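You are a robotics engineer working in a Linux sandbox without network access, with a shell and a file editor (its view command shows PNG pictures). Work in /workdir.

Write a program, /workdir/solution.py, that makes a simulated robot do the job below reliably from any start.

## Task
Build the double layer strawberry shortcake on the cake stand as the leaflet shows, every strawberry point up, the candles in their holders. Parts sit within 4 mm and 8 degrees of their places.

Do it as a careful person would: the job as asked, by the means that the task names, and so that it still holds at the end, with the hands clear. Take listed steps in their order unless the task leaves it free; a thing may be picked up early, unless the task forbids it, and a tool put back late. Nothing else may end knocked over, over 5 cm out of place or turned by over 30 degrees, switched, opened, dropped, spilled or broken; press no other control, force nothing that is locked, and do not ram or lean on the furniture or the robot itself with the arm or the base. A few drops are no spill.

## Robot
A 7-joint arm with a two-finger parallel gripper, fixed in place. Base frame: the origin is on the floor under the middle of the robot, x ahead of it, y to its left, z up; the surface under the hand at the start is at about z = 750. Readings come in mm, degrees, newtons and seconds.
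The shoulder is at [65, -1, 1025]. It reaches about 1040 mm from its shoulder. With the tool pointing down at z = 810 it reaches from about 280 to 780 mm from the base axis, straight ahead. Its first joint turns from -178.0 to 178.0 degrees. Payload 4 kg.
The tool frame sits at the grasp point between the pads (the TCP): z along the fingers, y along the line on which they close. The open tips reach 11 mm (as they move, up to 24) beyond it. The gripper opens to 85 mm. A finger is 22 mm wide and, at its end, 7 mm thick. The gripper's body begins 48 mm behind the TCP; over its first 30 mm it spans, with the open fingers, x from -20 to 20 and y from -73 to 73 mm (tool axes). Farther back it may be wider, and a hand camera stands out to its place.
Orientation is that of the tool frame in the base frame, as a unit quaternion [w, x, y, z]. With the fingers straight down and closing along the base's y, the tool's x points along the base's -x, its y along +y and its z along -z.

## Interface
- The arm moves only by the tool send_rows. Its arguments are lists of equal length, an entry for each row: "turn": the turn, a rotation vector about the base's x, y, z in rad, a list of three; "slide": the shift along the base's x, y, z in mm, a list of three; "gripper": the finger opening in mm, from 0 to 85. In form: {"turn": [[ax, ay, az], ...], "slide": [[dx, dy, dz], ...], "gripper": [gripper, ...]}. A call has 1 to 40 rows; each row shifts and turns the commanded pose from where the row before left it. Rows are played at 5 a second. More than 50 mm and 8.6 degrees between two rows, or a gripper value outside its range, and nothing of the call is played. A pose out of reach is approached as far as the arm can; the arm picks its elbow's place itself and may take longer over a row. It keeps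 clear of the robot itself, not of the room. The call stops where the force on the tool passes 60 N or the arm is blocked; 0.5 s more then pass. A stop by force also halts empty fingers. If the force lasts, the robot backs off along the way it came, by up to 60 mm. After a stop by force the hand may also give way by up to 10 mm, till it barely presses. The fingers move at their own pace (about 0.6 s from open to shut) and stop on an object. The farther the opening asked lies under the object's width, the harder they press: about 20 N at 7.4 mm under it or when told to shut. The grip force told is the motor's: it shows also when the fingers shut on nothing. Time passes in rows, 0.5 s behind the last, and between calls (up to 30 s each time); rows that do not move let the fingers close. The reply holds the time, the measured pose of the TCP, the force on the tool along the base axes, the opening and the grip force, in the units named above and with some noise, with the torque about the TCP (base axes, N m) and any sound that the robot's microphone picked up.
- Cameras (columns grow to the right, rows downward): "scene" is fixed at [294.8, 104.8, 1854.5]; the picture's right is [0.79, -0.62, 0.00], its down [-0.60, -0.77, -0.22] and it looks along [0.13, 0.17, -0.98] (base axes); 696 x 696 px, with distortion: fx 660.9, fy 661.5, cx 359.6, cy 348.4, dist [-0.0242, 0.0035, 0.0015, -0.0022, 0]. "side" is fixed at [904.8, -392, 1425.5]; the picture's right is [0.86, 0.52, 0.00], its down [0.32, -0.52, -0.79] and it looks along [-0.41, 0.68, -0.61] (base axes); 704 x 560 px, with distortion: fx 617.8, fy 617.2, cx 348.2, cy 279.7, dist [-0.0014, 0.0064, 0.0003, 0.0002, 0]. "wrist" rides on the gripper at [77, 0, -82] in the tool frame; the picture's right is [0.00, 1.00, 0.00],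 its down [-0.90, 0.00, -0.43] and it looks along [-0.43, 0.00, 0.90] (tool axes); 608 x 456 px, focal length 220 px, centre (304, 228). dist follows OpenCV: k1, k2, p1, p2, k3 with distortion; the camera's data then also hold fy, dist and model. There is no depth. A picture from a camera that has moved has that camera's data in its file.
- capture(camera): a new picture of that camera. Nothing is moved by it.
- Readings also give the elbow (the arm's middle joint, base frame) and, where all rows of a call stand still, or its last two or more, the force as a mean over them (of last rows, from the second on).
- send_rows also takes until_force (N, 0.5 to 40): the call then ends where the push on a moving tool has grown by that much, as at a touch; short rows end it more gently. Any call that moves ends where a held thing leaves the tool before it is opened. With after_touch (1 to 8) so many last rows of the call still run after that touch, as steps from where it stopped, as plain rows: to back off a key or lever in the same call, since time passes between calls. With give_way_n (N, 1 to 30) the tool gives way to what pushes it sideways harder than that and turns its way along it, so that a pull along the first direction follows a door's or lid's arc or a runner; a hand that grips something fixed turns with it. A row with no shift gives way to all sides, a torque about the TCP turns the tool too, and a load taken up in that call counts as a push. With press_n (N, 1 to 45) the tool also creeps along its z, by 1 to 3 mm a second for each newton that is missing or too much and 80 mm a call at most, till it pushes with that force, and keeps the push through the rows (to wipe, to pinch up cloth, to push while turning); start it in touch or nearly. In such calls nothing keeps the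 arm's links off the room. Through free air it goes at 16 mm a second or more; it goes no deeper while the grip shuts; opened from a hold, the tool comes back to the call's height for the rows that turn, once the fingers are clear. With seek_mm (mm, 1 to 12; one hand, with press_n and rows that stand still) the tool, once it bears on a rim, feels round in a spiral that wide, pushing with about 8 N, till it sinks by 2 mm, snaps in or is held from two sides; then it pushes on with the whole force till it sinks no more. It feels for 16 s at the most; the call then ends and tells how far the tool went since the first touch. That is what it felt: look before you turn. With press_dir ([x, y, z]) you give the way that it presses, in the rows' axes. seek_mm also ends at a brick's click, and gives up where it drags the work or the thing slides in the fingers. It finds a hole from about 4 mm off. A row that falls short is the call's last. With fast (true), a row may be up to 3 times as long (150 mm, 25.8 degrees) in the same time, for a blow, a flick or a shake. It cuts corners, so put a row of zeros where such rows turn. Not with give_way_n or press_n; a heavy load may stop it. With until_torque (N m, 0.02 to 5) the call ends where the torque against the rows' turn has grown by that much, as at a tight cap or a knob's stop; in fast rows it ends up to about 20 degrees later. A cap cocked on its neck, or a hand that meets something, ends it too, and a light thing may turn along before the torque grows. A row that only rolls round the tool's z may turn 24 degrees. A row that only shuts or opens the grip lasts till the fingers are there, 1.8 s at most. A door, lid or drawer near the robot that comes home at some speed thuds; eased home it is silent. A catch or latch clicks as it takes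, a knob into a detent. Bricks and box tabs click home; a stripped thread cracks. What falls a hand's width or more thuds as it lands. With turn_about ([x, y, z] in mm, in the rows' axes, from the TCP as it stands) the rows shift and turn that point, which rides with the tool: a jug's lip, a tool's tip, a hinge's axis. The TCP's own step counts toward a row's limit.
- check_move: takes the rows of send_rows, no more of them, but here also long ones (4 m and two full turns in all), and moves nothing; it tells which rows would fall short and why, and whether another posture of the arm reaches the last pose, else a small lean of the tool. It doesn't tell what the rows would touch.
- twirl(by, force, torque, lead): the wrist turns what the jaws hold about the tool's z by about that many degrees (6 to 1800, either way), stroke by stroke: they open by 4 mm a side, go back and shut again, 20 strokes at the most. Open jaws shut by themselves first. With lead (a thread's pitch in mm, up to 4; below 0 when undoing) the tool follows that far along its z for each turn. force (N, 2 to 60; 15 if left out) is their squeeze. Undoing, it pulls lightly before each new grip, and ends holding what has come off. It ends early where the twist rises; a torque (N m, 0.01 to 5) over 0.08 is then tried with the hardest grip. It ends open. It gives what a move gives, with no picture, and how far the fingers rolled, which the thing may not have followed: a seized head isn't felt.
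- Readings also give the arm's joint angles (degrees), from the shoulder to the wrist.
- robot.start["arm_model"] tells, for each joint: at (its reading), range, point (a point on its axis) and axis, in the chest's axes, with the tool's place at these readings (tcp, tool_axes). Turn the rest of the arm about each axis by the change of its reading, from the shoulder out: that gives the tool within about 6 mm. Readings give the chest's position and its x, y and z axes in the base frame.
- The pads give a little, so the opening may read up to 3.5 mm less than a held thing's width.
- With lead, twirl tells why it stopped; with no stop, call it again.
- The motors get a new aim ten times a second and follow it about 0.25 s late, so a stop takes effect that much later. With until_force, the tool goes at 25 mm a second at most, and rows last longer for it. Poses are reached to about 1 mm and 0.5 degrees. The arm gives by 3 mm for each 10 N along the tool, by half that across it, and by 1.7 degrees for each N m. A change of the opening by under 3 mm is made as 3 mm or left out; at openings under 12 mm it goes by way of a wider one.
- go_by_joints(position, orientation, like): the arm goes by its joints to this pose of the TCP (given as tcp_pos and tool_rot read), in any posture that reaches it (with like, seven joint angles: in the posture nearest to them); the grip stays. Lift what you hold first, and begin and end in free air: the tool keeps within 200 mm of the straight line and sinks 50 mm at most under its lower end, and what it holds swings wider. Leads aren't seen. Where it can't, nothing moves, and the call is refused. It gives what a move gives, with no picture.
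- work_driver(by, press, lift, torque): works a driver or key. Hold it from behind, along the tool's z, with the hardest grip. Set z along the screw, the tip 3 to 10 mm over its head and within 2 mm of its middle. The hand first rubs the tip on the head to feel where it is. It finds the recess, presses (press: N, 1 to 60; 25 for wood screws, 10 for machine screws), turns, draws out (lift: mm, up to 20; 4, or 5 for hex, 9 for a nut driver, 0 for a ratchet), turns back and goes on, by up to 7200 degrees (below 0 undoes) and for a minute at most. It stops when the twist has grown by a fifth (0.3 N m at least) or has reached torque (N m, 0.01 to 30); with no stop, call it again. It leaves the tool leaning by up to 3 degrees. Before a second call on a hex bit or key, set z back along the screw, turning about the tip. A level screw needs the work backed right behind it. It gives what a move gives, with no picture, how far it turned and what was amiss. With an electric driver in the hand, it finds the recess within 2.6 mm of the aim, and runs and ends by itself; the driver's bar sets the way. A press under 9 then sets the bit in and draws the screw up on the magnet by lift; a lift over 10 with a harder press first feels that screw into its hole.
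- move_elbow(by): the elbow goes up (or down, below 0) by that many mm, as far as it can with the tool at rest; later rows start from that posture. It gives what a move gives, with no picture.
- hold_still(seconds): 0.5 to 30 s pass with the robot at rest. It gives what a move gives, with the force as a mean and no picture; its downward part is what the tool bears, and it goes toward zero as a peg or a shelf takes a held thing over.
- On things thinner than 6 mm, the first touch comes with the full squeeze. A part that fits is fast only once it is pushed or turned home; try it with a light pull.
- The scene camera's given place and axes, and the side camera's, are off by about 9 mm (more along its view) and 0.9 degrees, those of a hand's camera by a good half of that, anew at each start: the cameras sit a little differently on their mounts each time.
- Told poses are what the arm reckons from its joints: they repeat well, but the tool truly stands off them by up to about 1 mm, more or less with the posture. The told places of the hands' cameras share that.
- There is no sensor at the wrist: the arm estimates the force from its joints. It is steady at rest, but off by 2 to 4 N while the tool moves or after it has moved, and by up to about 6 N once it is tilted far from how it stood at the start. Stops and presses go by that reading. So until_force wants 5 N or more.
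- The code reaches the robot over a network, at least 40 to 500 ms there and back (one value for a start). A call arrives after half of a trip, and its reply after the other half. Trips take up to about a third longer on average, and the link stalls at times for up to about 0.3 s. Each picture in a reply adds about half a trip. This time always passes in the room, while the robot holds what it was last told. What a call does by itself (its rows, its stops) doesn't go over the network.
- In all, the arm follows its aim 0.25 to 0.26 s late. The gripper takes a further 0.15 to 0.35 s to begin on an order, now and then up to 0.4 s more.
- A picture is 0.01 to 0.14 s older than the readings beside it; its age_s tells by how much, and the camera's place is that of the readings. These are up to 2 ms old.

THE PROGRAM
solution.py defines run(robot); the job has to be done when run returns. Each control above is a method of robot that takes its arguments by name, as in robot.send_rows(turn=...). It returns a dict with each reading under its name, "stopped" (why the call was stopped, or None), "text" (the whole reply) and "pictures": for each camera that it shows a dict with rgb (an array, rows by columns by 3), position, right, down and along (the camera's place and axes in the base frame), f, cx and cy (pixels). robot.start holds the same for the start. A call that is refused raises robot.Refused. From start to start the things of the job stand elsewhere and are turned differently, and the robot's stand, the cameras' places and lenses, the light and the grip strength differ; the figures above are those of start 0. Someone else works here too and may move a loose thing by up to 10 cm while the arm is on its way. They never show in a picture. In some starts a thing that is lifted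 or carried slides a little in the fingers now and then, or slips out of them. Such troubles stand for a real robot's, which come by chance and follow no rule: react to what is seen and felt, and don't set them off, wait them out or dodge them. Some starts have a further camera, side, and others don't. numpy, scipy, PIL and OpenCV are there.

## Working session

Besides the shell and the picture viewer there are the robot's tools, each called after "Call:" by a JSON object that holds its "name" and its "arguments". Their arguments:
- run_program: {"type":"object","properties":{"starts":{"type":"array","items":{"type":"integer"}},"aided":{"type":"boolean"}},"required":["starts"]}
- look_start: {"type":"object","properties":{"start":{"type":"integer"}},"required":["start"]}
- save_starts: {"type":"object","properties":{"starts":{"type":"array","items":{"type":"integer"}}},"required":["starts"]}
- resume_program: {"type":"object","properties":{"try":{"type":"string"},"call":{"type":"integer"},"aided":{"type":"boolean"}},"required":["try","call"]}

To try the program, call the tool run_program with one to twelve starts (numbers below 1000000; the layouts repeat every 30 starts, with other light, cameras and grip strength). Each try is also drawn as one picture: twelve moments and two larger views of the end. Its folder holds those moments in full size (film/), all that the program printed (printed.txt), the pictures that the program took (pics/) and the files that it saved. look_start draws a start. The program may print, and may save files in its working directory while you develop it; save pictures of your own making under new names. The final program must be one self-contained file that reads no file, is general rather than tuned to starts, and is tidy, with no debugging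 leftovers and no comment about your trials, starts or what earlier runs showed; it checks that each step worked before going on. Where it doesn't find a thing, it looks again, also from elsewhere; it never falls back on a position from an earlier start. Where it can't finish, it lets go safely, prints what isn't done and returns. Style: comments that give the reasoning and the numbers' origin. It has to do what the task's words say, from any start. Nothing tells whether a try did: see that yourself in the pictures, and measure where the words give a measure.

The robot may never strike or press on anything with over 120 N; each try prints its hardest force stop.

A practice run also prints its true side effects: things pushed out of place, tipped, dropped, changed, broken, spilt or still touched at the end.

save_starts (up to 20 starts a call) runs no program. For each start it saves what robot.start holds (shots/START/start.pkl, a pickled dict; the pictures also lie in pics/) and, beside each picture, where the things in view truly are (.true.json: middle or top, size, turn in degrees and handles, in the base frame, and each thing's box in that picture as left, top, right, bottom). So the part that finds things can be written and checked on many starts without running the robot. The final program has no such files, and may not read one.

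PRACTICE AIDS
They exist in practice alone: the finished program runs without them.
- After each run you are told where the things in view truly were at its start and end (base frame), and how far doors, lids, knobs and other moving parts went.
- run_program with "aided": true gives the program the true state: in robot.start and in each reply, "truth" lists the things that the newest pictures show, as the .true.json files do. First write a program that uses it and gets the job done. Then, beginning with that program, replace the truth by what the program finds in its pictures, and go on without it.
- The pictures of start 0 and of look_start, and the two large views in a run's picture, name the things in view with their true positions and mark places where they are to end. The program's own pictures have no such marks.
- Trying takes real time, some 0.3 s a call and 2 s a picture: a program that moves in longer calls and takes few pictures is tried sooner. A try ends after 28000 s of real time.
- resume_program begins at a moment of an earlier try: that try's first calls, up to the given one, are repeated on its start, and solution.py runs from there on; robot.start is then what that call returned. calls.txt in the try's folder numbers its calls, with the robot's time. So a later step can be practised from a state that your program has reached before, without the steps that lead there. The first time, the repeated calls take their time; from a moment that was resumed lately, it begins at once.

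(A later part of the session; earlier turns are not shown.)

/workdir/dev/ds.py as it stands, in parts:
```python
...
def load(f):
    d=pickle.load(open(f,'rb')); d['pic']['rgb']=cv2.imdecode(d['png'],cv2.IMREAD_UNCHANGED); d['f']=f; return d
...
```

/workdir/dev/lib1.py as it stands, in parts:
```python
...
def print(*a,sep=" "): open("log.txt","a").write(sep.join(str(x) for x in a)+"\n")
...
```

```bash
cd /workdir; cat src/p5_bench.py; cat dev/e6.py; cat dev/e5.py
```

```text
# ---------------------------------------------------------------------------------------------
# Where things are, and how the hand gets about between them
# ---------------------------------------------------------------------------------------------

TABLE = 750.     # as the task gives it, roughly; only the first looks rest on it
LEAFLET = 165.   # its foot stands so far behind the middle of the stand, and it leans back by 30 degrees


class Bench:
    def __init__(self, robot):
        self.robot = robot
        self.hand = Hand(robot)
        self.mount = np.zeros(6)
        self.board = TABLE + 10
        self.stand = self.bottom = self.top = None   # poses, as last seen
        self.tins = []           # the middles of their upper faces; the first one is soon free to put things on
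        self.heading = 0.        # the direction of the row in which the kit is laid out
        self.behind = np.zeros(3)   # across that row, toward the leaflet
        self.headway = 110.      # whatever is not known yet stays under this height above the board
        self.loose = {'berry': [], 'candle': []}     # feet of those that stand ready to be taken
        self.fixed = {'berry': [], 'candle': []}     # feet of those that stand in view on the cake
        self.dismissed = []      # spots that held nothing when looked at closely
        self.strength = None     # the gripper's full force

    # ----- getting about -----

    def floors(self):
        """What things can rest on, as upright cylinders: the middle of the top, and the radius."""
        return ([(at(self.stand.pos, self.board + DISH_HEIGHT), STAND_RADIUS)] + [(tin, TIN_RADIUS) for tin in self.tins]
                + [(layer.pos, LAYER_RADIUS) for layer in (self.bottom, self.top)])

    def posts(self):
        """All that the hand could run into, in the same form."""
        posts = self.floors() + [(at(self.stand.pos, self.board + RIM_HEIGHT), STAND_RADIUS), (self.bottom.pos + 25 * UP, 38.)]
        posts += [(placed(self.bottom, peak + height * UP), radius) for peak in PEAKS for height, radius in ((12, 15.5), (PEAK_HEIGHT, 13))]
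        posts += [(placed(self.top, ring + 5.6 * UP), 20.6) for ring in RINGS]
        posts += [(placed(self.top, holder + HOLDER_HEIGHT * UP), 7.7) for holder in HOLDERS]
        posts += [(foot + 30 * UP, BERRY_WIDTH / 2) for foot in self.loose['berry'] + self.fixed['berry']]
        posts += [(foot + 77 * UP, 5.) for foot in self.loose['candle'] + self.fixed['candle']]
        if self.behind.any():   # the leaflet, as a flight of steps that are nearly straight
            posts += [(self.stand.pos + (LEAFLET + .57 * height + 3000) * self.behind + (height + 30) * UP, 3000.)
                      for height in range(0, 270, 30)]
        return posts

    def headroom(self, poses, points, margin, blankets=()):
        """For each tool pose, how far the points are above all that lies under them or within `margin` beside them."""
        tops, radii = map(np.array, zip(*self.posts(), *blankets))
        rooms = []
        for pose in poses:
            world = placed(pose, points)
            under = np.linalg.norm(world[:, None, :2] - tops[:, :2], axis=2) < radii + margin
            rooms.append(np.min(world[:, 2] - np.where(under, tops[:, 2], self.board).max(axis=1)))
        return np.array(rooms)

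    def travel(self, pose, opening=None, load=np.zeros((0, 3))):
        """Goes to the pose, or to as far above it as is clear by 12 mm. `load` are points of what is
        held, in the tool frame. The way stays low, so that a thing that slips out does not fall far."""
        hand = self.hand
        opening = hand.opening if opening is None else opening
        way = [hand.pose] + hand.way_to(pose)
        blankets = [(self.stand.pos + self.headway * UP, 2000.), (self.bottom.pos + PEAK_HEIGHT * UP, LAYER_RADIUS),
                    (self.top.pos + HOLDER_HEIGHT * UP, LAYER_RADIUS)]
        points = np.vstack([hand_points(opening), hand_points(hand.opening), load])
        for _ in range(2):   # once more, as a row that is raised may have to come nearer, over something else
            spots = np.array([row.pos for row in way])
            clear = spots[:, 2] - self.headroom(way, points, 15., blankets) + 12
            # It climbs at 45 degrees and is up 25 mm early, since the arm cuts corners.
            gone = np.append(0, np.cumsum(np.linalg.norm(np.diff(spots[:, :2], axis=0), axis=1)))
            heights = np.max(clear - np.maximum(abs(gone[:, None] - gone) - 25, 0), axis=1)
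            way = [reachable(Pose(at(row.pos, max(row.pos[2], height)), row.rot)) for row, height in zip(way, heights)]
        if way[0].pos[2] > hand.pose.pos[2] + 3:
            way[:1] = line(hand.pose, way[0], 120.)
        hand.opening = opening
        hand.follow(way)

    # ----- looking -----

    def look(self):
        return View(self.robot.capture(camera='wrist')['pictures']['wrist'], self.mount)

    def look_down(self, point, height=205., lean=10.):
        """From 205 mm up a layer fills the part of the picture that the open fingers leave free."""
        self.travel(camera_at(point + height * UP, azimuth_of(point), lean), 85.)
        return self.look()

    def lookouts(self):
        """Views from high above that together cover the board and all sides of the cake."""
        for along, behind in ((0, -110), (-250, -70), (250, -70), (-170, 100), (170, 100), (0, -220)):
            yield self.look_down(self.stand.pos + flat(self.heading, along) + behind * self.behind, 350., 14.)

    def stand_guesses(self):
        """Rough places of the stand: by the fixed cameras, and where the arm hides it, by the hand's."""
        def discs(view):
            return [centre for contrast, centre in
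                    find_discs(view, (-1, 0, 1), self.board + RIM_HEIGHT, STAND_RADIUS, np.zeros(3), 900) if contrast > .3]

        for picture in self.robot.start['pictures'].values():
            yield from discs(View(picture))[:1]
        for turn in (0, 45, -45, 90, -90):
            azimuth = azimuth_of(self.robot.start['tcp_pos']) + turn
            self.hand.swing(camera_at(flat(azimuth, 560) + (TABLE + 450) * UP, azimuth, 15))
            yield from discs(self.look())[:1]

    def overview(self):
        """Finds the stand and the two layers, roughly, from high above. Returns the picture."""
        for guess in self.stand_guesses():
            # From a little nearer than the stand, the berries in front of it are clear of the fingers.
            azimuth = azimuth_of(guess)
            self.hand.swing(camera_at(at(guess - flat(azimuth, 70), TABLE + 440), azimuth, 15))
            self.hand.wait(.5)
            view = self.look()
            for _, stand in find_discs(view, (-1, 0, 1), guess[2], STAND_RADIUS, guess, 150)[:1]:
                discs = find_discs(view, (0, 0, 1), self.board + TIN_HEIGHT + LAYER_THICKNESS, LAYER_RADIUS, guess, 450)
                layers = [centre for _, centre in discs if apart(centre, stand) > 200][:2]
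                if len(layers) == 2:
                    # Only the top layer has yellow holders near its middle.
                    around = np.array([[7 * UP + flat(a, r) for a in range(0, 360, 5)] for r in range(15, 45, 3)])
                    top, bottom = sorted(layers, key=lambda centre: sample(pinkness(view), view.project(centre + around)).min())
                    self.stand, self.bottom, self.top = standing(at(stand, self.board)), standing(bottom), standing(top)
                    return view
        raise Trouble('the stand and the two layers were not found')

    def feel_height(self):
        """Pictures tell heights only to 2 mm, too little for a pinch that ends 2 mm above the sponge.
        So the shut fingers touch the empty dish; shutting them also shows the gripper's full force."""
        hand = self.hand
        dish = Pose(self.stand.pos + (DISH_HEIGHT + TIP) * UP, pointing(azimuth_of(self.stand.pos)))
        self.travel(shifted(dish, 120 * UP), 0.)
        hand.move(shifted(dish, 25 * UP))
        self.strength = hand.squeeze
        if hand.move(shifted(dish, -30 * UP), 8., until_force=6):
            raise Trouble('the dish of the stand was not felt')
        self.board = hand.pose.pos[2] - TIP - DISH_HEIGHT
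        hand.rise(110)

    def calibrate_camera(self, overview):
        """The told camera pose is off by several mm, more than a ring or a holder forgives. The
        berries beside each layer serve as targets. Returns the pictures."""
        spots = [overview.on_level(patch.mean(axis=0), self.board + 13) for patch in blobs(red_mask(overview), 50)]
        # Those printed on the leaflet seem to lie far behind the stand.
        spots = [spot for spot in spots
                 if apart(spot, self.stand.pos) < 500 and apart(spot, np.zeros(2)) < apart(self.stand.pos, np.zeros(2)) + 100]
        if not spots:
            raise Trouble('no berries were found')
        views = [overview]
        for layer, poses in ((self.bottom, ((0, 28), (-80, -12), (80, 20))), (self.top, ((80, -12), (0, 0), (-80, 20)))) * 2:
            group = np.mean(sorted(spots, key=lambda spot: apart(spot, layer.pos))[:7], axis=0)
            for twist, lean in poses:
                azimuth = azimuth_of(group) + twist
                self.travel(camera_at(group - 235 * pointing(azimuth, lean - 14)[:, 2], azimuth, lean), 85.)
                views.append(self.look())
            found = len(views) > 6 and calibrate(views, self.board)
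            if found:
                self.mount, self.loose['berry'] = found
                for view in views:
                    view.camera = varied(view.told, self.mount)
                return views
        raise Trouble('the hand camera could not be calibrated')

    def find_stand(self):
        for height in (240., 240., 330.):
            view = self.look_down(at(self.stand.pos, self.board + RIM_HEIGHT), height)
            for _, centre in find_discs(view, (-1, 0, 1), self.board + RIM_HEIGHT, STAND_RADIUS, self.stand.pos, 150)[:1]:
                moved = apart(centre, self.stand.pos)
                self.stand, share = fit([view], STAND, standing(at(centre, self.board)), (0, 1), (10, 4, 2))
                if share > .6 and moved < 30:
                    return
        raise Trouble('the stand was not found')

    def find_layer(self, shape, guess, period, levels):
        """The pose of a layer that lies level near the guess, at one of the given heights. Where it
        is not right there, looks round for it."""
        for height in (205., 205., 300., 205.):
            # At the edge of its reach the arm has to lean outward.
            view = self.look_down(guess.pos, height, 18. if apart(guess.pos, np.zeros(2)) > 720 else 10.)
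            for z in sorted(levels, key=lambda z: abs(z - guess.pos[2])):
                pose, share = fit_layer(view, shape, Pose(at(guess.pos, z), guess.rot), period)
                if share > .4 and abs(pose.pos[2] - z) < 6 and apart(pose.pos, guess.pos) < 30:
                    return fit([view], shape, Pose(at(pose.pos, z), pose.rot), (0, 1, 5), (2,))[0]
            for _, centre in find_discs(view, (0, 0, 1), guess.pos[2], LAYER_RADIUS, guess.pos, 130)[:1]:
                guess = Pose(centre, guess.rot)
        raise Trouble('a sponge layer was not found lying level')

    def survey(self):
        overview = self.overview()
        self.feel_height()
        views = self.calibrate_camera(overview)
        on_tin = self.board + TIN_HEIGHT + LAYER_THICKNESS
        self.top = self.find_layer(TOP, standing(at(self.top.pos, on_tin)), 120, [on_tin])
        self.find_stand()
        self.bottom = self.find_layer(BOTTOM, standing(at(self.bottom.pos, on_tin)), 45, [on_tin])
        self.tins = [layer.pos - LAYER_THICKNESS * UP for layer in (self.bottom, self.top)]
        self.heading = azimuth_of(self.top.pos - self.bottom.pos)
        self.behind = flat(facing(self.heading + 90, self.stand.pos))
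        self.find_candles(views)
        if len(self.loose['candle']) < len(HOLDERS):
            self.find_candles(self.lookouts())
        if len(self.loose['candle']) >= len(HOLDERS):
            self.headway = 30.   # now only a berry can turn up where none was
        # The berries beside the bottom layer go first: that frees the way to its tin.
        self.loose['berry'].sort(key=lambda spot: -apart(spot, self.top.pos))

    # ----- things that are not where they should be -----

    def unknown(self, view, kind):
        """The patches of this kind's colour that no known thing accounts for."""
        known = covered(view, kind.shape, self.loose[kind.name] + self.fixed[kind.name])
        return blobs(kind.mask(view) & ~known, 25)

    def on_bench(self, spot):
        return apart(spot, self.stand.pos) < 550 and (spot - self.stand.pos) @ self.behind < LEAFLET

    def find_candles(self, views):
        """Notes the candles that stand in their sockets."""
        foot = self.board + CANDLE_FOOT
        for view in views:
            for patch in self.unknown(view, CANDLES):
                # The middle of what shows of such a candle is 41 mm above its foot.
                candle, share = fit([view], CANDLE_TOP, standing(at(view.on_level(patch.mean(axis=0), foot + 41), foot)), (0, 1), (4, 2))
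                if share > .7 and self.on_bench(candle.pos) and all(apart(candle.pos, other) > 20 for other in self.loose['candle']):
                    self.loose['candle'].append(candle.pos)
            if len(self.loose['candle']) >= len(HOLDERS):
                return

    def sightings(self, view, kind):
        """Where the unknown things of this kind lie that the picture shows."""
        spots = []
        for patch in self.unknown(view, kind):
            pixel = patch.mean(axis=0)
            hits = [view.on_level(pixel, top[2] + kind.radius) for top, _ in self.floors()]
            hits = [hit for hit, (top, radius) in zip(hits, self.floors()) if apart(hit, top) < radius]
            spot = max(hits + [view.on_level(pixel, self.board + kind.radius)], key=lambda hit: hit[2])
            x, y, depth = (spot - view.camera.pos) @ view.camera.rot
            area = len(patch) * (depth / view.focal[0]) ** 2 * depth / np.linalg.norm([x, y, depth])
            if area > kind.area and self.on_bench(spot) and sum(apart(spot, other) < 25 for other in self.dismissed) < 2:
                spots.append(spot)
        return spots

    def inspect(self, kind, spot):
        """The pose of a thing that may lie any way, from views on three sides of it, or None."""
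        for turn in (0, 60):
            azimuth = azimuth_of(spot) + turn
            views, patches = [], []
            for ahead, aside in ((-25, 110), (65, 0), (-25, -110)):
                self.travel(camera_at(spot + flat(azimuth, ahead) + flat(azimuth + 90, aside) + 160 * UP, azimuth, 5), 60.)
                view = self.look()
                misses = [(apart(view.on_level(patch.mean(axis=0), spot[2]), spot), patch) for patch in self.unknown(view, kind)]
                near = [patch for miss, patch in misses if miss < 60]
                if near:
                    views.append(view)
                    patches.append(max(near, key=len))
            if len(views) > 1:
                pose, share = kind.fit(views, patches)
                if share > .5:
                    return pose
        self.dismissed.append(spot)
        return None

    def find_stray(self, kind):
        """Looks for a thing that fell or was moved: from here first, then from all round. Returns its pose, or None."""
        for view in itertools.chain([self.look()], self.lookouts()):
            for spot in self.sightings(view, kind):
                pose = self.inspect(kind, spot)
                if pose is not None:
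                    return pose
        return None


def experiment(robot):
    try: exp2(robot)
    except Exception: LOG(traceback.format_exc())
def exp2(robot):
    job=Job(robot); hand=job.hand; job.survey()
    for rep,hang in enumerate((50,58,43)):
        job.top=job.find_layer(TOP,job.top,120,[job.tins[1][2]+LAYER_THICKNESS])
        azimuth=facing(yaw_of(job.top)+180,job.top.pos,120)-90; own=azimuth-yaw_of(job.top); rot=pointing(own+90,11)
        grasp=Pose(flat(own,26)+flat(own+90,2)+3.8*UP-TIP*rot[:,2],rot)
        job.travel(shifted(chain(job.top,grasp),25*UP),26.)
        job.top,_=_fit([job.look()],TOP,job.top,(0,1,5),(4,2)); start=job.top
        hand.move(chain(start,grasp),50.); hand.settle(chain(start,grasp))
        for less in (0,.3,.6):
            hand.grip(np.interp(job.strength,(20,28),(10.9,11.8))-less,1); hand.wait(1.)
            if hand.mean_squeeze(2)>4.8: break
            hand.release(26); hand.wait(1.5)
        t0=hand.readings['time']
        def see(tag):
            job.look(); T=[t for t in PROXY.truth if 'top' in t['name']]; exp=chain(hand.pose,inverse(grasp))
            o=f"{(np.array(T[0]['centre'])-placed(exp,-12*UP))@exp.rot@spin(UP,own)} tilt {T[0]['tilt']} vs {tilt_of(exp):.0f} yaw {T[0]['yaw']} size {T[0].get('size')}" if T else ''
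            LOG('HANG',rep,hang,tag,f"t{hand.readings['time']-t0:.1f} w{hand.width}/{hand.squeeze}",o)
        see('pinched')
        edge=TIN_RADIUS+(start.pos-job.tins[1])@flat(azimuth)
        path=[chain(shifted(rolled(start,azimuth,edge,hang*s),(min(1,4*s)+10*max(0,3*s-2)**2)*UP),grasp) for s in ease(30)]
        hand.confirm=hand.holds
        try:
            hand.follow(path[:12]); see('rolled'); hand.follow(path[12:]); see('rolled')
            for k in range(7):
                hand.move(shifted(path[-1],np.array([0,0,15.])+flat(azimuth-90,20*(k%2))),70.)
                if k%2==0: see('moved')
            hand.move(path[-1],40.); hand.follow(path[::-1]); see('down')
        except Dropped: LOG('HANG dropped',hand.readings['time']-t0)
        hand.release(26); hand.wait(1.5); see('open'); hand.move(backed(hand.pose,30),60.)
    job.find_layer(TOP,job.top,120,[job.tins[1][2]+LAYER_THICKNESS])
def experiment(robot):
    try: exp2(robot)
    except Exception: LOG(traceback.format_exc())
def exp2(robot):
    job=Job(robot); hand=job.hand; job.survey()
    d=Pose(at(job.stand.pos,job.board+DISH_HEIGHT+TIP),pointing(azimuth_of(job.stand.pos)))
    job.travel(shifted(d,50*UP),0.); hand.move(shifted(d,4*UP)); hand.move(shifted(d,-5*UP),3.,until_force=5); LOG('TOUCH2',hand.pose.pos[2]-TIP-DISH_HEIGHT,hand.readings['force']); hand.wait(1); LOG('TOUCH2',hand.pose.pos[2]-TIP-DISH_HEIGHT,hand.readings['force']); hand.rise(50)
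    for rep,(centre,low) in enumerate(((28.5,4.1),(24,3.3),(28.5,4.1),(24,3.3))):
        job.top=job.find_layer(TOP,job.top,120,[job.tins[1][2]+LAYER_THICKNESS])
        azimuth=facing(yaw_of(job.top)+90,job.top.pos,120); own=azimuth-yaw_of(job.top); rot=pointing(own,11)
        grasp=Pose(flat(own,centre)+low*UP-TIP*rot[:,2],rot)
        job.travel(shifted(chain(job.top,grasp),25*UP),26.)
        job.top,_=_fit([job.look()],TOP,job.top,(0,1,5),(4,2)); start=job.top
        hand.move(chain(start,grasp),50.); hand.settle(chain(start,grasp))
        for less in (0,.3,.6,.9,1.2):
            hand.grip(np.interp(job.strength,(20,28),(10.9,11.8))-less,1); hand.wait(1.)
            if hand.mean_squeeze(2)>5.2: break
            hand.release(26); hand.wait(1.5)
        holder=flat(own,27)+7*UP; cur=[inverse(grasp)]; t0=hand.readings['time']
        def see(tag):
            p,s=_fit([job.look()],TOP,chain(hand.pose,cur[0]),range(6),(8,4,2,2)); cur[0]=chain(inverse(hand.pose),p)
            rel=chain(grasp,cur[0]); LOG('HANG',rep,centre,tag,f"t{hand.readings['time']-t0:.1f} w{hand.width}/{hand.squeeze}",'slide',(placed(rel,holder)-holder)@spin(UP,own),'turn',Rotation.from_matrix(rel.rot).as_rotvec(degrees=True)@spin(UP,own),f'share {s:.2f}')
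        see('pinched')
        edge=TIN_RADIUS+(start.pos-job.tins[1])@flat(azimuth)
        path=[chain(shifted(rolled(start,azimuth,edge,HANG*s),(min(1,4*s)+10*max(0,3*s-2)**2)*UP),grasp) for s in ease(30)]
        hand.confirm=hand.holds
        try:
            hand.follow(path); see('rolled')
            for k in range(7):
                hand.move(shifted(path[-1],np.array([0,0,15.])+flat(azimuth+90,20*(k%2))),70.); see('moved')
            hand.move(path[-1],40.); hand.follow(path[::-1]); see('down')
        except Dropped: LOG('HANG dropped',hand.readings['time']-t0)
        hand.release(26); hand.wait(1.5); hand.move(backed(hand.pose,30),60.)
```

View /workdir/start0/pics/000_side.png

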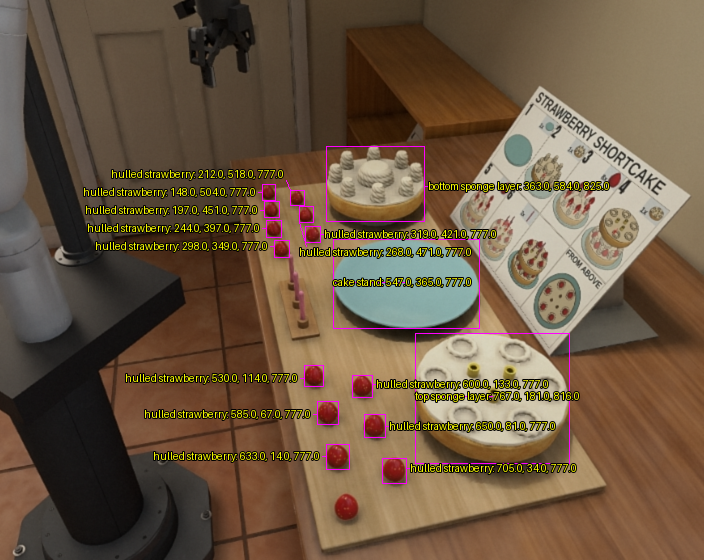

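```bash
cd /workdir; ls runs | tail -70 | tr '\n' ' '; ls runs/054_start1 | grep -v pkl | head -20; for d in runs/054_*; do echo "== $d $(grep -m1 strength $d/log.txt | sed 's/.*strength//' | cut -c1-6)"; grep -E "grip (draw_bottom|pinch_holder|carry_top|take_candle|insert_candle)" $d/log.txt | awk '{printf "%s:%s>%s ", substr($2,1,4),$3,$5}'; echo; done
```

```text
030_start11 031_start11 032_start11 032_start4 032_start7 033_start11 033_start7 034_start11 035_start2 036_start13 036_start2 036_start5 036_start6 037_start3 038_start11 038_start3 038_start5 039_start3 040_start13 040_start3 040_start5 041_start3 042_start3 043_start3 044_start3 045_start3 046_start3 047_start3 048_start3 049_start3 050_start3 051_start13 051_start3 052_start3 053_start7 054_start1 054_start10 054_start11 054_start13 054_start17 054_start18 054_start2 054_start3 054_start4 054_start5 054_start7 054_start8 055_start1 055_start11 055_start13 055_start3 055_start4 055_start5 056_start1 056_start11 056_start13 056_start18 056_start3 056_start4 056_start5 056_start8 057_start1 057_start11 057_start5 057_start8 058_start11 058_start17 058_start5 059_start11 059_start5 calls.txt
film
film.png
log.txt
pics
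printed.txt
solution.py
state_022_place_bottom.pk
state_056_fill.pk
state_078_fill.pk
state_097_fill.pk
state_116_fill.pk
state_135_fill.pk
state_154_fill.pk
state_173_fill.pk
state_195_fill.pk
state_220_place_top.pk
state_354_fill.pk
state_378_fill.pk
state_397_fill.pk
== runs/054_start1  28.4 
draw:25.0>25.7/1.6 draw:22.0>23.5/3.1 draw:19.0>21.1/6.4 draw:40.0>39.6/0.0 pinc:11.8>14.4/9.0 pinc:-1>13.7/4.8 pinc:-1>13.2/4.5 pinc:26.0>26.4/0.1 pinc:-1>26.4/0.1 pinc:11.5>14.4/10.2 pinc:-1>13.2/6.7 pinc:-1>12.7/5.3 carr:-1>11.3/0.1 carr:26.0>26.4/0.1 carr:-1>26.4/0.0 pinc:11.6>14.4/10.2 pinc:-1>13.2/5.9 pinc:-1>13.2/5.7 carr:-1>11.5/0.1 carr:26.0>26.4/0.1 carr:-1>26.4/0.0 pinc:11.4>14.4/10.6 pinc:-1>13.2/7.0 pinc:-1>12.7/6.0 carr:-1>11.3/0.2 carr:26.0>25.9/0.0 carr:-1>25.9/0.1 take:0.0>7.7/34.1 inse:18.0>18.5/0.0 take:0.0>7.9/34.5 inse:18.0>18.5/0.1 take:0.0>7.9/34.6 inse:18.0>18.5/0.1 
== runs/054_start10  18.3 
draw:25.0>25.6/2.0 draw:22.0>22.7/4.3 draw:19.0>20.8/8.5 draw:40.0>40.3/0.1 pinc:10.4>14.1/14.6 pinc:-1>12.5/10.6 pinc:-1>12.2/6.6 carr:26.0>25.9/0.1 carr:-1>25.9/0.0 take:0.0>7.7/26.2 inse:18.0>17.6/0.1 take:0.0>7.7/25.8 inse:18.0>17.6/0.0 take:0.0>7.7/26.4 inse:18.0>17.6/0.0 
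== runs/054_start11  33.5 

== runs/054_start13  33.6 
draw:25.0>25.5/2.1 draw:22.0>22.8/4.7 draw:19.0>20.9/7.9 draw:40.0>39.9/0.0 pinc:11.8>14.4/13.5 pinc:-1>12.9/7.3 pinc:-1>12.9/6.5 carr:-1>12.5/6.1 carr:26.0>25.5/0.1 carr:-1>25.5/0.2 take:0.0>7.6/40.4 inse:18.0>18.2/0.1 take:0.0>7.6/41.2 inse:18.0>18.2/0.0 take:0.0>7.6/40.5 inse:18.0>18.2/0.0 
== runs/054_start17  32.6 
draw:25.0>25.6/2.5 draw:22.0>20.0/30.1 draw:19.0>20.0/7.1 draw:40.0>40.0/0.0 pinc:11.8>14.0/14.2 pinc:-1>12.4/6.1 pinc:-1>12.4/6.5 carr:26.0>26.4/0.1 carr:-1>26.4/0.0 take:0.0>7.6/40.0 inse:18.0>18.4/0.0 take:0.0>7.6/39.4 inse:18.0>18.4/0.1 take:0.0>7.6/39.5 inse:18.0>18.4/0.1 
== runs/054_start18  17.4 
draw:25.0>25.5/2.0 draw:22.0>23.2/4.3 draw:19.0>20.8/8.8 draw:40.0>40.5/0.0 pinc:10.4>12.8/10.8 pinc:-1>12.5/7.9 pinc:-1>12.5/8.5 carr:26.0>26.0/0.1 carr:-1>26.0/0.1 take:0.0>7.5/23.1 inse:18.0>17.5/0.2 take:0.0>8.0/22.7 inse:18.0>17.5/0.1 take:0.0>8.0/22.6 inse:18.0>17.5/0.0 
== runs/054_start2  24.5 
draw:25.0>25.6/2.2 draw:22.0>22.8/4.1 draw:19.0>20.7/6.5 draw:40.0>40.5/0.0 pinc:11.2>14.4/17.4 pinc:-1>12.7/6.9 pinc:-1>12.7/7.0 carr:26.0>26.4/0.1 carr:-1>26.4/0.2 take:0.0>8.0/30.3 inse:18.0>17.7/0.1 take:0.0>8.0/30.3 inse:18.0>18.4/0.1 take:0.0>8.0/30.0 inse:18.0>18.4/0.0 
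== runs/054_start3  18.9 
draw:25.0>25.5/1.2 draw:22.0>22.8/3.5 draw:19.0>20.7/8.2 draw:40.0>40.5/0.1 pinc:10.4>14.5/16.0 pinc:-1>12.4/9.2 pinc:-1>12.4/8.6 carr:26.0>26.0/0.1 carr:-1>26.0/0.1 take:0.0>7.6/26.0 inse:18.0>17.7/0.2 take:0.0>8.1/26.0 inse:18.0>17.7/0.0 take:0.0>7.6/25.8 inse:18.0>17.7/0.1 
== runs/054_start4  25.6 
draw:25.0>25.6/2.8 draw:22.0>22.3/4.9 draw:19.0>20.9/9.9 draw:40.0>40.3/0.1 pinc:11.4>14.4/13.6 pinc:-1>13.0/9.4 pinc:-1>12.2/16.0 carr:-1>11.9/5.2 carr:26.0>26.3/0.0 carr:-1>26.3/0.0 take:0.0>7.6/35.2 inse:18.0>18.4/0.1 take:0.0>7.6/34.8 inse:18.0>18.4/0.0 take:0.0>7.9/34.7 inse:18.0>18.4/0.0 
== runs/054_start5  17.3 
draw:25.0>25.5/1.4 draw:22.0>23.7/4.4 draw:19.0>21.6/6.1 draw:40.0>40.8/0.1 pinc:10.4>14.7/10.4 pinc:-1>13.2/6.6 pinc:-1>12.9/6.4 carr:-1>10.5/0.0 carr:26.0>26.4/0.0 carr:-1>26.4/0.0 take:0.0>8.1/23.0 inse:18.0>17.7/0.1 take:0.0>8.1/23.1 inse:18.0>17.7/0.1 take:0.0>8.1/22.9 inse:18.0>17.7/0.0 
== runs/054_start7  30.3 
draw:25.0>25.5/2.5 draw:22.0>20.4/5.2 draw:19.0>20.4/7.9 draw:40.0>39.9/0.0 pinc:11.8>14.4/15.5 pinc:-1>12.9/5.3 pinc:-1>12.9/5.3 carr:26.0>26.1/0.1 carr:-1>26.1/0.1 take:0.0>7.5/38.1 inse:18.0>18.3/0.0 take:0.0>7.5/38.3 inse:18.0>18.3/0.0 take:0.0>7.5/37.7 inse:18.0>18.3/0.0 
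== runs/054_start8  32.1 
draw:25.0>25.7/2.4 draw:22.0>22.7/4.5 draw:19.0>20.8/8.0 draw:40.0>40.5/0.1 pinc:11.8>14.9/13.9 pinc:-1>12.7/7.6 pinc:-1>12.7/6.7 carr:-1>12.7/5.9 carr:26.0>25.7/0.2 carr:-1>25.7/0.1 take:0.0>8.1/39.2 inse:18.0>18.4/0.2 take:0.0>8.1/39.9 inse:18.0>18.4/0.2 take:0.0>8.1/39.7 inse:18.0>18.4/0.0 
```

```bash
cd /workdir; cat dev/e7.py; for d in runs/058_*; do echo "== $d"; grep -vE "^#|fit " $d/log.txt | tail -22 | cut -c1-330; done; for d in runs/057_start11 runs/057_start8; do echo "== $d"; grep -E "HANG|grip exp2|STOP" $d/log.txt | sed -E 's/ size.*//; s/  grip exp2//' | cut -c1-90 | tr '\n' ';' ; echo; done
```

```text
def experiment(robot):
    try: exp2(robot)
    except Exception: LOG(traceback.format_exc())
def exp2(robot):
    job=Job(robot); hand=job.hand; job.survey()
    job.top=job.find_layer(TOP,job.top,120,[job.tins[1][2]+LAYER_THICKNESS])
    azimuth=facing(yaw_of(job.top)+180,job.top.pos,120)-90; own=azimuth-yaw_of(job.top); rot=pointing(own+90,11)
    grasp=Pose(flat(own,26.5)+flat(own+90,2)+3.8*UP-TIP*rot[:,2],rot)
    job.travel(shifted(chain(job.top,grasp),25*UP),26.); start=job.top
    hand.move(chain(start,grasp),50.); hand.settle(chain(start,grasp))
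    for orders in ((12.6,),(12.3,),(12.05,),(15.1,12.05),(12.05,),(14.9,11.8),(11.8,),(14.6,11.5),(11.8,),(11.5,)):
        o=[]
        for order in orders:
            hand.grip(order,1); o.append(f'{hand.width}/{hand.squeeze}')
        for k in range(14):
            hand.wait(.5); o.append(f'{hand.width}/{hand.squeeze}')
        LOG('PINCH',orders,' '.join(o))
        hand.release(22); hand.wait(2.)
    hand.move(backed(hand.pose,30),60.)
    job.find_layer(TOP,job.top,120,[job.tins[1][2]+LAYER_THICKNESS])
== runs/058_start11
  grip exp2 -1 -> 12.1/3.5 Fz 1.4
  grip exp2 -1 -> 12.1/2.5 Fz 1.3
  grip exp2 -1 -> 12.1/2.3 Fz 1.3
  grip exp2 -1 -> 12.1/2.5 Fz 1.4
  grip exp2 -1 -> 12.1/2.3 Fz 1.3
  grip exp2 -1 -> 12.1/2.5 Fz 1.4
  grip exp2 -1 -> 12.1/2.8 Fz 1.3
  grip exp2 -1 -> 12.1/2.2 Fz 1.3
PINCH (11.5,) 12.8/6.4 12.3/4.3 12.1/2.7 12.1/3.2 12.1/2.8 12.1/2.7 12.1/2.8 12.1/3.5 12.1/2.5 12.1/2.3 12.1/2.5 12.1/2.3 12.1/2.5 12.1/2.8 12.1/2.2
  grip exp2 22.0 -> 22.0/0.1 Fz 1.2
  grip exp2 -1 -> 22.0/0.1 Fz 1.3
Traceback (most recent call last):
  File "solution.py", line 1453, in experiment
    try: exp2(robot)
         ~~~~^^^^^^^
  File "solution.py", line 1471, in exp2
    job.find_layer(TOP,job.top,120,[job.tins[1][2]+LAYER_THICKNESS])
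    ~~~~~~~~~~~~~~^^^^^^^^^^^^^^^^^^^^^^^^^^^^^^^^^^^^^^^^^^^^^^^^^^
  File "solution.py", line 761, in find_layer
    raise Trouble('a sponge layer was not found lying level')
<run_path>.Trouble: a sponge layer was not found lying level

== runs/058_start17
  grip exp2 -1 -> 11.6/2.5 Fz 0.3
  grip exp2 -1 -> 11.6/2.6 Fz 0.2
  grip exp2 -1 -> 11.6/2.6 Fz 0.3
  grip exp2 -1 -> 11.6/2.1 Fz 0.2
  grip exp2 -1 -> 11.6/2.1 Fz 0.4
  grip exp2 -1 -> 11.6/2.8 Fz 0.2
  grip exp2 -1 -> 11.6/2.4 Fz 0.2
  grip exp2 -1 -> 11.6/2.7 Fz 0.2
PINCH (11.5,) 12.4/5.1 12.0/4.0 11.6/3.4 11.6/3.1 11.6/2.1 11.6/2.2 11.6/2.7 11.6/2.5 11.6/2.6 11.6/2.6 11.6/2.1 11.6/2.1 11.6/2.8 11.6/2.4 11.6/2.7
  grip exp2 22.0 -> 21.6/0.0 Fz 0.3
  grip exp2 -1 -> 21.6/0.1 Fz 0.2
Traceback (most recent call last):
  File "solution.py", line 1453, in experiment
    try: exp2(robot)
         ~~~~^^^^^^^
  File "solution.py", line 1471, in exp2
    job.find_layer(TOP,job.top,120,[job.tins[1][2]+LAYER_THICKNESS])
    ~~~~~~~~~~~~~~^^^^^^^^^^^^^^^^^^^^^^^^^^^^^^^^^^^^^^^^^^^^^^^^^^
  File "solution.py", line 761, in find_layer
    raise Trouble('a sponge layer was not found lying level')
<run_path>.Trouble: a sponge layer was not found lying level

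== runs/058_start5
  grip exp2 -1 -> 13.2/3.3 Fz 1.0
PINCH (11.8,) 14.7/6.0 14.1/5.5 13.5/4.0 13.5/3.5 13.2/3.4 13.2/2.8 13.2/2.4 13.2/3.1 13.2/3.6 13.2/2.9 13.2/2.7 13.2/3.1 13.2/2.8 13.2/2.1 13.2/3.3
  grip exp2 22.0 -> 21.9/0.1 Fz 0.9
  grip exp2 -1 -> 21.9/0.0 Fz 0.9
  grip exp2 11.5 -> 14.4/7.2 Fz 1.0
  grip exp2 -1 -> 13.5/5.8 Fz 1.1
  grip exp2 -1 -> 13.2/4.7 Fz 0.9
  grip exp2 -1 -> 13.2/4.3 Fz 1.0
  grip exp2 -1 -> 12.9/4.7 Fz 1.0
  grip exp2 -1 -> 12.9/4.4 Fz 1.1
  grip exp2 -1 -> 12.9/4.4 Fz 1.1
  grip exp2 -1 -> 12.9/4.2 Fz 1.1
  grip exp2 -1 -> 12.9/4.0 Fz 1.0
  grip exp2 -1 -> 12.9/3.9 Fz 1.1
  grip exp2 -1 -> 12.9/3.9 Fz 1.1
  grip exp2 -1 -> 12.9/3.5 Fz 1.0
  grip exp2 -1 -> 12.9/3.6 Fz 1.1
  grip exp2 -1 -> 12.9/3.9 Fz 1.1
  grip exp2 -1 -> 12.9/3.6 Fz 1.1
PINCH (11.5,) 14.4/7.2 13.5/5.8 13.2/4.7 13.2/4.3 12.9/4.7 12.9/4.4 12.9/4.4 12.9/4.2 12.9/4.0 12.9/3.9 12.9/3.9 12.9/3.5 12.9/3.6 12.9/3.9 12.9/3.6
  grip exp2 22.0 -> 21.9/0.1 Fz 0.9
  grip exp2 -1 -> 21.9/0.1 Fz 1.0
== runs/057_start11
  STOP feel_height stopped in row 29: the force on the tool changed by as much  [553.1, 37; 11.8 -> 14.1/14.1 Fz 2.0; -1 -> 12.8/8.0 Fz 1.9; -1 -> 12.3/7.1 Fz 1.8;HANG 0 50 pinched t0.0 w12.3/7.1 [-1.7 -0.6 -0.5] tilt 0 vs 0 yaw -35.0;  STOP exp2 stopped in row 2: the held thing left the tool; the commande [775.9, 156.2, 85; -1 -> 10.8/40.6 Fz 2.0;HANG 0 50 rolled t6.2 w12.8/3.6 [-2.2 -0.9 -3.9] tilt 14 vs 17 yaw -36.0;HANG dropped 11.599999999999994; 26.0 -> 26.0/0.2 Fz 3.4; -1 -> 26.0/0.1 Fz 3.4;HANG 0 50 open t15.8 w26.0/0.1 [-16.3  -1.7 -59. ] tilt 0 vs 50 yaw -39.0;
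== runs/057_start8
  STOP feel_height stopped in row 29: the force on the tool changed by as much  [540.9, 38; 11.8 -> 14.3/10.4 Fz 0.4; -1 -> 13.5/7.0 Fz 0.3; -1 -> 13.2/5.2 Fz 0.4;HANG 0 50 pinched t0.0 w13.2/5.2 [-2.1  0.5 -0.4] tilt 0 vs 0 yaw -35.0;HANG 0 50 rolled t3.5 w12.7/4.3 [-2.   0.8 -0.8] tilt 16 vs 17 yaw -36.0;HANG 0 50 rolled t8.3 w12.7/4.6 [-3.7  0.3 -3.6] tilt 45 vs 50 yaw -36.0;HANG 0 50 moved t9.9 w12.7/5.2 [-3.4  0.3 -3. ] tilt 44 vs 50 yaw -35.0;HANG 0 50 moved t13.3 w12.7/4.8 [-4.4 -1.5 -3.3] tilt 43 vs 50 yaw -36.0;  STOP exp2 stopped in row 5: the held thing left the tool; the commande [729.1, 239.9, 92; -1 -> 11.6/0.1 Fz -1.1;HANG dropped 17.900000000000006; 26.0 -> 25.7/0.0 Fz -1.2; -1 -> 25.7/0.1 Fz -0.9;HANG 0 50 open t21.6 w25.7/0.1 [-39.4 -10.1 -54.3] tilt 0 vs 50 yaw -19.0; 11.8 -> 14.3/10.8 Fz -0.1; -1 -> 13.2/6.4 Fz -0.1; -1 -> 12.7/5.7 Fz 0.0;HANG 1 58 pinched t0.0 w12.7/5.7 [-1.2  0.7 -0.2] tilt 0 vs 0 yaw -19.0;HANG 1 58 rolled t3.5 w12.7/4.5 [-1.2  1.4 -0.3] tilt 19 vs 20 yaw -20.0;  STOP exp2 stopped in row 6: the held thing left the tool; the commande [717.1, 227.4, 87; -1 -> 12.4/4.5 Fz -2.6;HANG 1 58 rolled t10.3 w12.7/4.9 [-3.   1.6 -1. ] tilt 53 vs 58 yaw -15.0;HANG 1 58 moved t11.9 w12.7/5.5 [-3.   1.1 -1.2] tilt 52 vs 58 yaw -15.0;HANG 1 58 moved t15.3 w12.7/5.4 [-4.   1.5 -0.5] tilt 52 vs 58 yaw -15.0;HANG 1 58 moved t18.7 w12.7/5.3 [-3.8  1.  -0.8] tilt 51 vs 58 yaw -16.0;HANG 1 58 moved t22.0 w12.7/6.1 [-3.9  1.2 -0.5] tilt 51 vs 58 yaw -16.0;  STOP exp2 stopped in row 11: the held thing left the tool; the command [708.3, 236.0, 88; -1 -> 12.4/4.2 Fz -2.8;HANG 1 58 down t32.4 w12.7/5.7 [-1.5  1.7 -4.7] tilt 0 vs 0 yaw -24.0; 26.0 -> 25.7/0.1 Fz 0.7; -1 -> 25.7/0.1 Fz 0.4;HANG 1 58 open t36.7 w25.7/0.1 [-1.7  1.6 -4.7] tilt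 0 vs 0 yaw -24.0; 11.8 -> 14.3/10.5 Fz 1.2; -1 -> 13.2/6.8 Fz 1.6; -1 -> 12.7/5.8 Fz 1.7;HANG 2 43 pinched t0.0 w12.7/5.8 [-2.   1.3 -0.3] tilt 0 vs 0 yaw -24.0;HANG 2 43 rolled t3.6 w12.7/5.2 [-1.6  1.1 -0.1] tilt 14 vs 15 yaw -23.0;  STOP exp2 stopped in row 4: the held thing left the tool; the commande [731.5, 214.5, 87; -1 -> 12.4/4.0 Fz -2.3;HANG 2 43 rolled t10.6 w12.7/5.0 [-1.6  2.4 -2.9] tilt 42 vs 43 yaw -25.0;HANG 2 43 moved t12.2 w12.4/4.8 [-1.4  2.6 -3.3] tilt 43 vs 43 yaw -25.0;HANG 2 43 moved t15.6 w12.4/4.5 [-1.4  1.7 -3.1] tilt 43 vs 43 yaw -26.0;HANG 2 43 moved t19.0 w12.4/3.7 [-1.3  1.7 -3.4] tilt 42 vs 43 yaw -25.0;HANG 2 43 moved t22.3 w12.4/4.4 [-1.4  2.2 -3.7] tilt 42 vs 43 yaw -26.0;HANG 2 43 down t31.1 w12.7/4.9 [-1.2  1.8 -3.4] tilt 1 vs 1 yaw -29.0; 26.0 -> 25.7/0.0 Fz 0.2; -1 -> 25.7/0.1 Fz 0.1;HANG 2 43 open t35.2 w25.7/0.1 [-1.4  1.7 -3.4] tilt 0 vs 1 yaw -30.0;
```

```bash
cd /workdir; for d in runs/058_start11 runs/058_start17; do echo "== $d"; grep -E "^PINCH" $d/log.txt | cut -c1-170; done; grep -h -i -E "broken|dent|squash" runs/*/printed.txt | sort | uniq -c | head; sed -n 1,12p runs/058_start11/calls.txt | cut -c1-200; python - <<'E'
import pickle,glob
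f=sorted(glob.glob('/workdir/runs/057_start8/*_see.pkl'))
d=pickle.load(open(f[3],'rb')); print(d['state']['text']); print([t for t in d['truth'] if 'top' in t['name']])
E
```

```text
== runs/058_start11
PINCH (12.6,) 14.3/10.6 13.6/6.8 13.2/5.0 12.8/4.4 12.8/4.1 12.8/4.0 12.8/4.1 12.8/4.3 12.8/3.1 12.8/4.1 12.8/4.0 12.8/4.0 12.8/4.1 12.8/4.4 12.8/3.7
PINCH (12.3,) 14.1/12.5 12.8/2.6 12.8/2.8 12.8/2.6 12.8/2.2 12.8/2.4 12.8/2.6 12.8/2.1 12.8/1.9 12.8/2.3 12.8/2.0 12.8/2.1 12.8/2.7 12.8/2.1 12.8/1.9
PINCH (12.05,) 12.8/4.4 12.8/3.2 12.3/3.3 12.3/3.1 12.3/2.8 12.3/2.5 12.3/2.2 12.3/2.3 12.3/2.5 12.3/1.9 12.3/2.2 12.3/2.5 12.3/2.2 12.3/2.4 12.3/2.6
PINCH (15.1, 12.05) 15.2/0.0 21.6/0.0 12.8/1.7 12.8/2.3 12.8/2.2 12.8/2.2 12.8/2.7 12.3/2.4 12.3/1.4 12.8/2.0 12.8/1.9 12.8/2.6 12.8/2.6 12.8/1.9 12.8/1.8 12.8/2.0
PINCH (12.05,) 12.8/5.1 12.3/3.4 12.3/2.3 12.3/2.9 12.3/2.4 12.3/2.0 12.3/2.6 12.3/2.6 12.3/2.2 12.3/1.9 12.3/2.4 12.3/2.2 12.3/1.2 12.3/2.5 12.3/2.4
PINCH (14.9, 11.8) 15.2/0.0 12.1/17.9 12.3/1.4 12.3/2.4 12.3/2.6 12.3/2.3 12.3/2.5 12.3/2.3 12.3/1.8 12.3/2.6 12.3/2.4 12.3/2.8 12.3/2.3 12.3/1.1 12.3/2.2 12.3/2.3
PINCH (11.8,) 12.8/5.1 12.3/3.5 12.1/1.9 12.1/2.2 12.1/2.4 12.1/2.5 12.1/2.0 12.1/2.6 12.1/1.7 12.1/2.3 12.1/2.1 12.1/2.6 12.1/1.6 12.1/2.0 12.1/1.5
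PINCH (14.6, 11.5) 14.7/0.0 12.3/6.3 12.1/3.9 12.1/3.0 11.7/3.4 11.7/2.6 11.7/3.1 11.7/2.9 11.7/2.1 11.7/2.1 11.7/2.3 11.7/2.6 11.7/3.0 11.7/2.5 11.7/2.5 11.7/2.6
PINCH (11.8,) 12.8/4.6 12.3/2.5 12.3/2.4 12.3/1.9 12.3/2.2 12.3/2.5 12.3/2.1 12.3/2.6 12.1/2.4 12.1/2.4 12.1/1.7 12.1/2.5 12.3/2.7 12.3/1.7 12.3/2.2
PINCH (11.5,) 12.8/6.4 12.3/4.3 12.1/2.7 12.1/3.2 12.1/2.8 12.1/2.7 12.1/2.8 12.1/3.5 12.1/2.5 12.1/2.3 12.1/2.5 12.1/2.3 12.1/2.5 12.1/2.8 12.1/2.2
== runs/058_start17
PINCH (12.6,) 14.4/10.4 13.6/6.3 13.2/4.9 12.8/4.3 12.8/4.2 12.8/3.9 12.8/3.9 12.8/4.0 12.8/4.2 12.8/3.8 12.8/3.6 12.8/4.4 12.8/3.7 12.8/3.9 12.8/4.1
PINCH (12.3,) 14.0/12.3 13.2/8.9 13.2/3.3 13.2/2.8 13.2/3.6 13.2/2.8 13.2/3.8 13.2/2.9 13.2/3.1 13.2/2.9 13.2/2.8 13.2/3.4 13.2/3.1 13.2/3.8 13.2/3.1
PINCH (12.05,) 14.0/12.8 12.8/8.9 12.8/3.5 10.8/40.0 12.8/4.3 12.8/3.8 12.4/2.3 12.4/2.1 12.4/2.3 12.4/2.5 12.4/2.0 12.4/2.1 12.4/2.2 12.4/2.2 12.4/2.7
PINCH (15.1, 12.05) 15.6/0.1 12.8/9.2 11.2/39.3 12.8/2.9 12.4/2.5 12.4/2.5 12.4/2.3 12.4/2.4 12.4/2.1 12.4/2.0 12.4/2.9 12.4/2.2 12.4/2.2 12.4/2.2 12.4/2.5 12.4/2.0
PINCH (12.05,) 12.4/4.9 12.8/1.5 12.8/2.1 12.8/1.7 12.8/2.6 12.8/2.6 12.8/2.2 12.8/2.2 12.8/2.2 12.8/2.5 12.8/2.2 12.8/2.5 12.8/2.3 12.8/2.4 12.8/1.7
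PINCH (14.9, 11.8) 14.8/0.0 12.8/18.8 15.2/0.1 12.8/5.3 12.4/3.2 12.0/2.8 12.0/2.6 12.0/2.9 12.0/2.3 12.0/2.2 12.0/2.2 12.0/2.3 12.0/2.5 12.0/1.6 12.0/2.4 12.0/2.2
PINCH (11.8,) 12.4/5.1 11.2/39.8 12.8/3.8 12.4/2.9 12.4/2.2 12.4/2.4 12.4/2.8 12.4/2.0 12.4/1.9 12.4/2.1 12.4/2.2 12.4/2.5 12.4/2.5 12.4/2.7 12.4/2.4
PINCH (14.6, 11.5) 14.4/0.1 12.4/9.3 11.6/2.6 12.8/1.6 12.0/7.0 12.0/0.0 12.4/12.2 11.2/39.1 12.4/2.3 12.4/2.5 12.4/2.7 12.4/1.9 12.4/2.7 12.4/1.8 12.4/2.6 12.4/2.5
PINCH (11.8,) 12.4/4.7 12.0/2.8 12.0/1.9 12.0/2.5 12.0/2.1 12.0/2.6 12.0/1.8 12.0/2.0 12.0/2.6 12.0/2.5 12.0/2.5 12.0/2.6 12.0/2.2 12.0/1.8 12.0/2.4
PINCH (11.5,) 12.4/5.1 12.0/4.0 11.6/3.4 11.6/3.1 11.6/2.1 11.6/2.2 11.6/2.7 11.6/2.5 11.6/2.6 11.6/2.6 11.6/2.1 11.6/2.1 11.6/2.8 11.6/2.4 11.6/2.7
1 6.8 s go_by_joints
2 8.1 s hold_still
3 8.5 s capture
4 13.4 s send_rows
5 15.7 s send_rows
6 22.2 s send_rows
7 25.3 s send_rows
8 30.6 s send_rows
9 31.0 s capture
10 36.5 s send_rows
11 36.8 s capture
12 45.3 s send_rows
time: 102.2
tcp_pos: [728.9, 240.9, 925.4]
tool_rot: [0.393, 0.871, 0.237, 0.176]
force: [-1.0, 0.5, -5.4]
mean force: [-0.5, 0.71, -5.23]
torque: [0.01, 0.0, 0.21]
width: 12.7
grip_force: 5.2
joint angles: [48.2, 63.2, 26.0, 47.2, 29.5, 71.6, -15.4]
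elbow: [315.1, 277.0, 1212.1]
joints allow a turn about the tool's z of: [180.0, -200.0]
chest position: [-0.1, 0.2, 1024.7]
chest axes: [[1.0, 0.0, -0.0001], [0.0, 1.0, 0.0], [0.0001, 0.0, 1.0]]
[{'name': 'top sponge layer', 'centre': [737.0, 230.0, 876.0], 'size': [195.0, 195.0, 53.0], 'yaw': -35.0, 'tilt': 44, 'foot_top_z': [763.0, 988.0]}]
```

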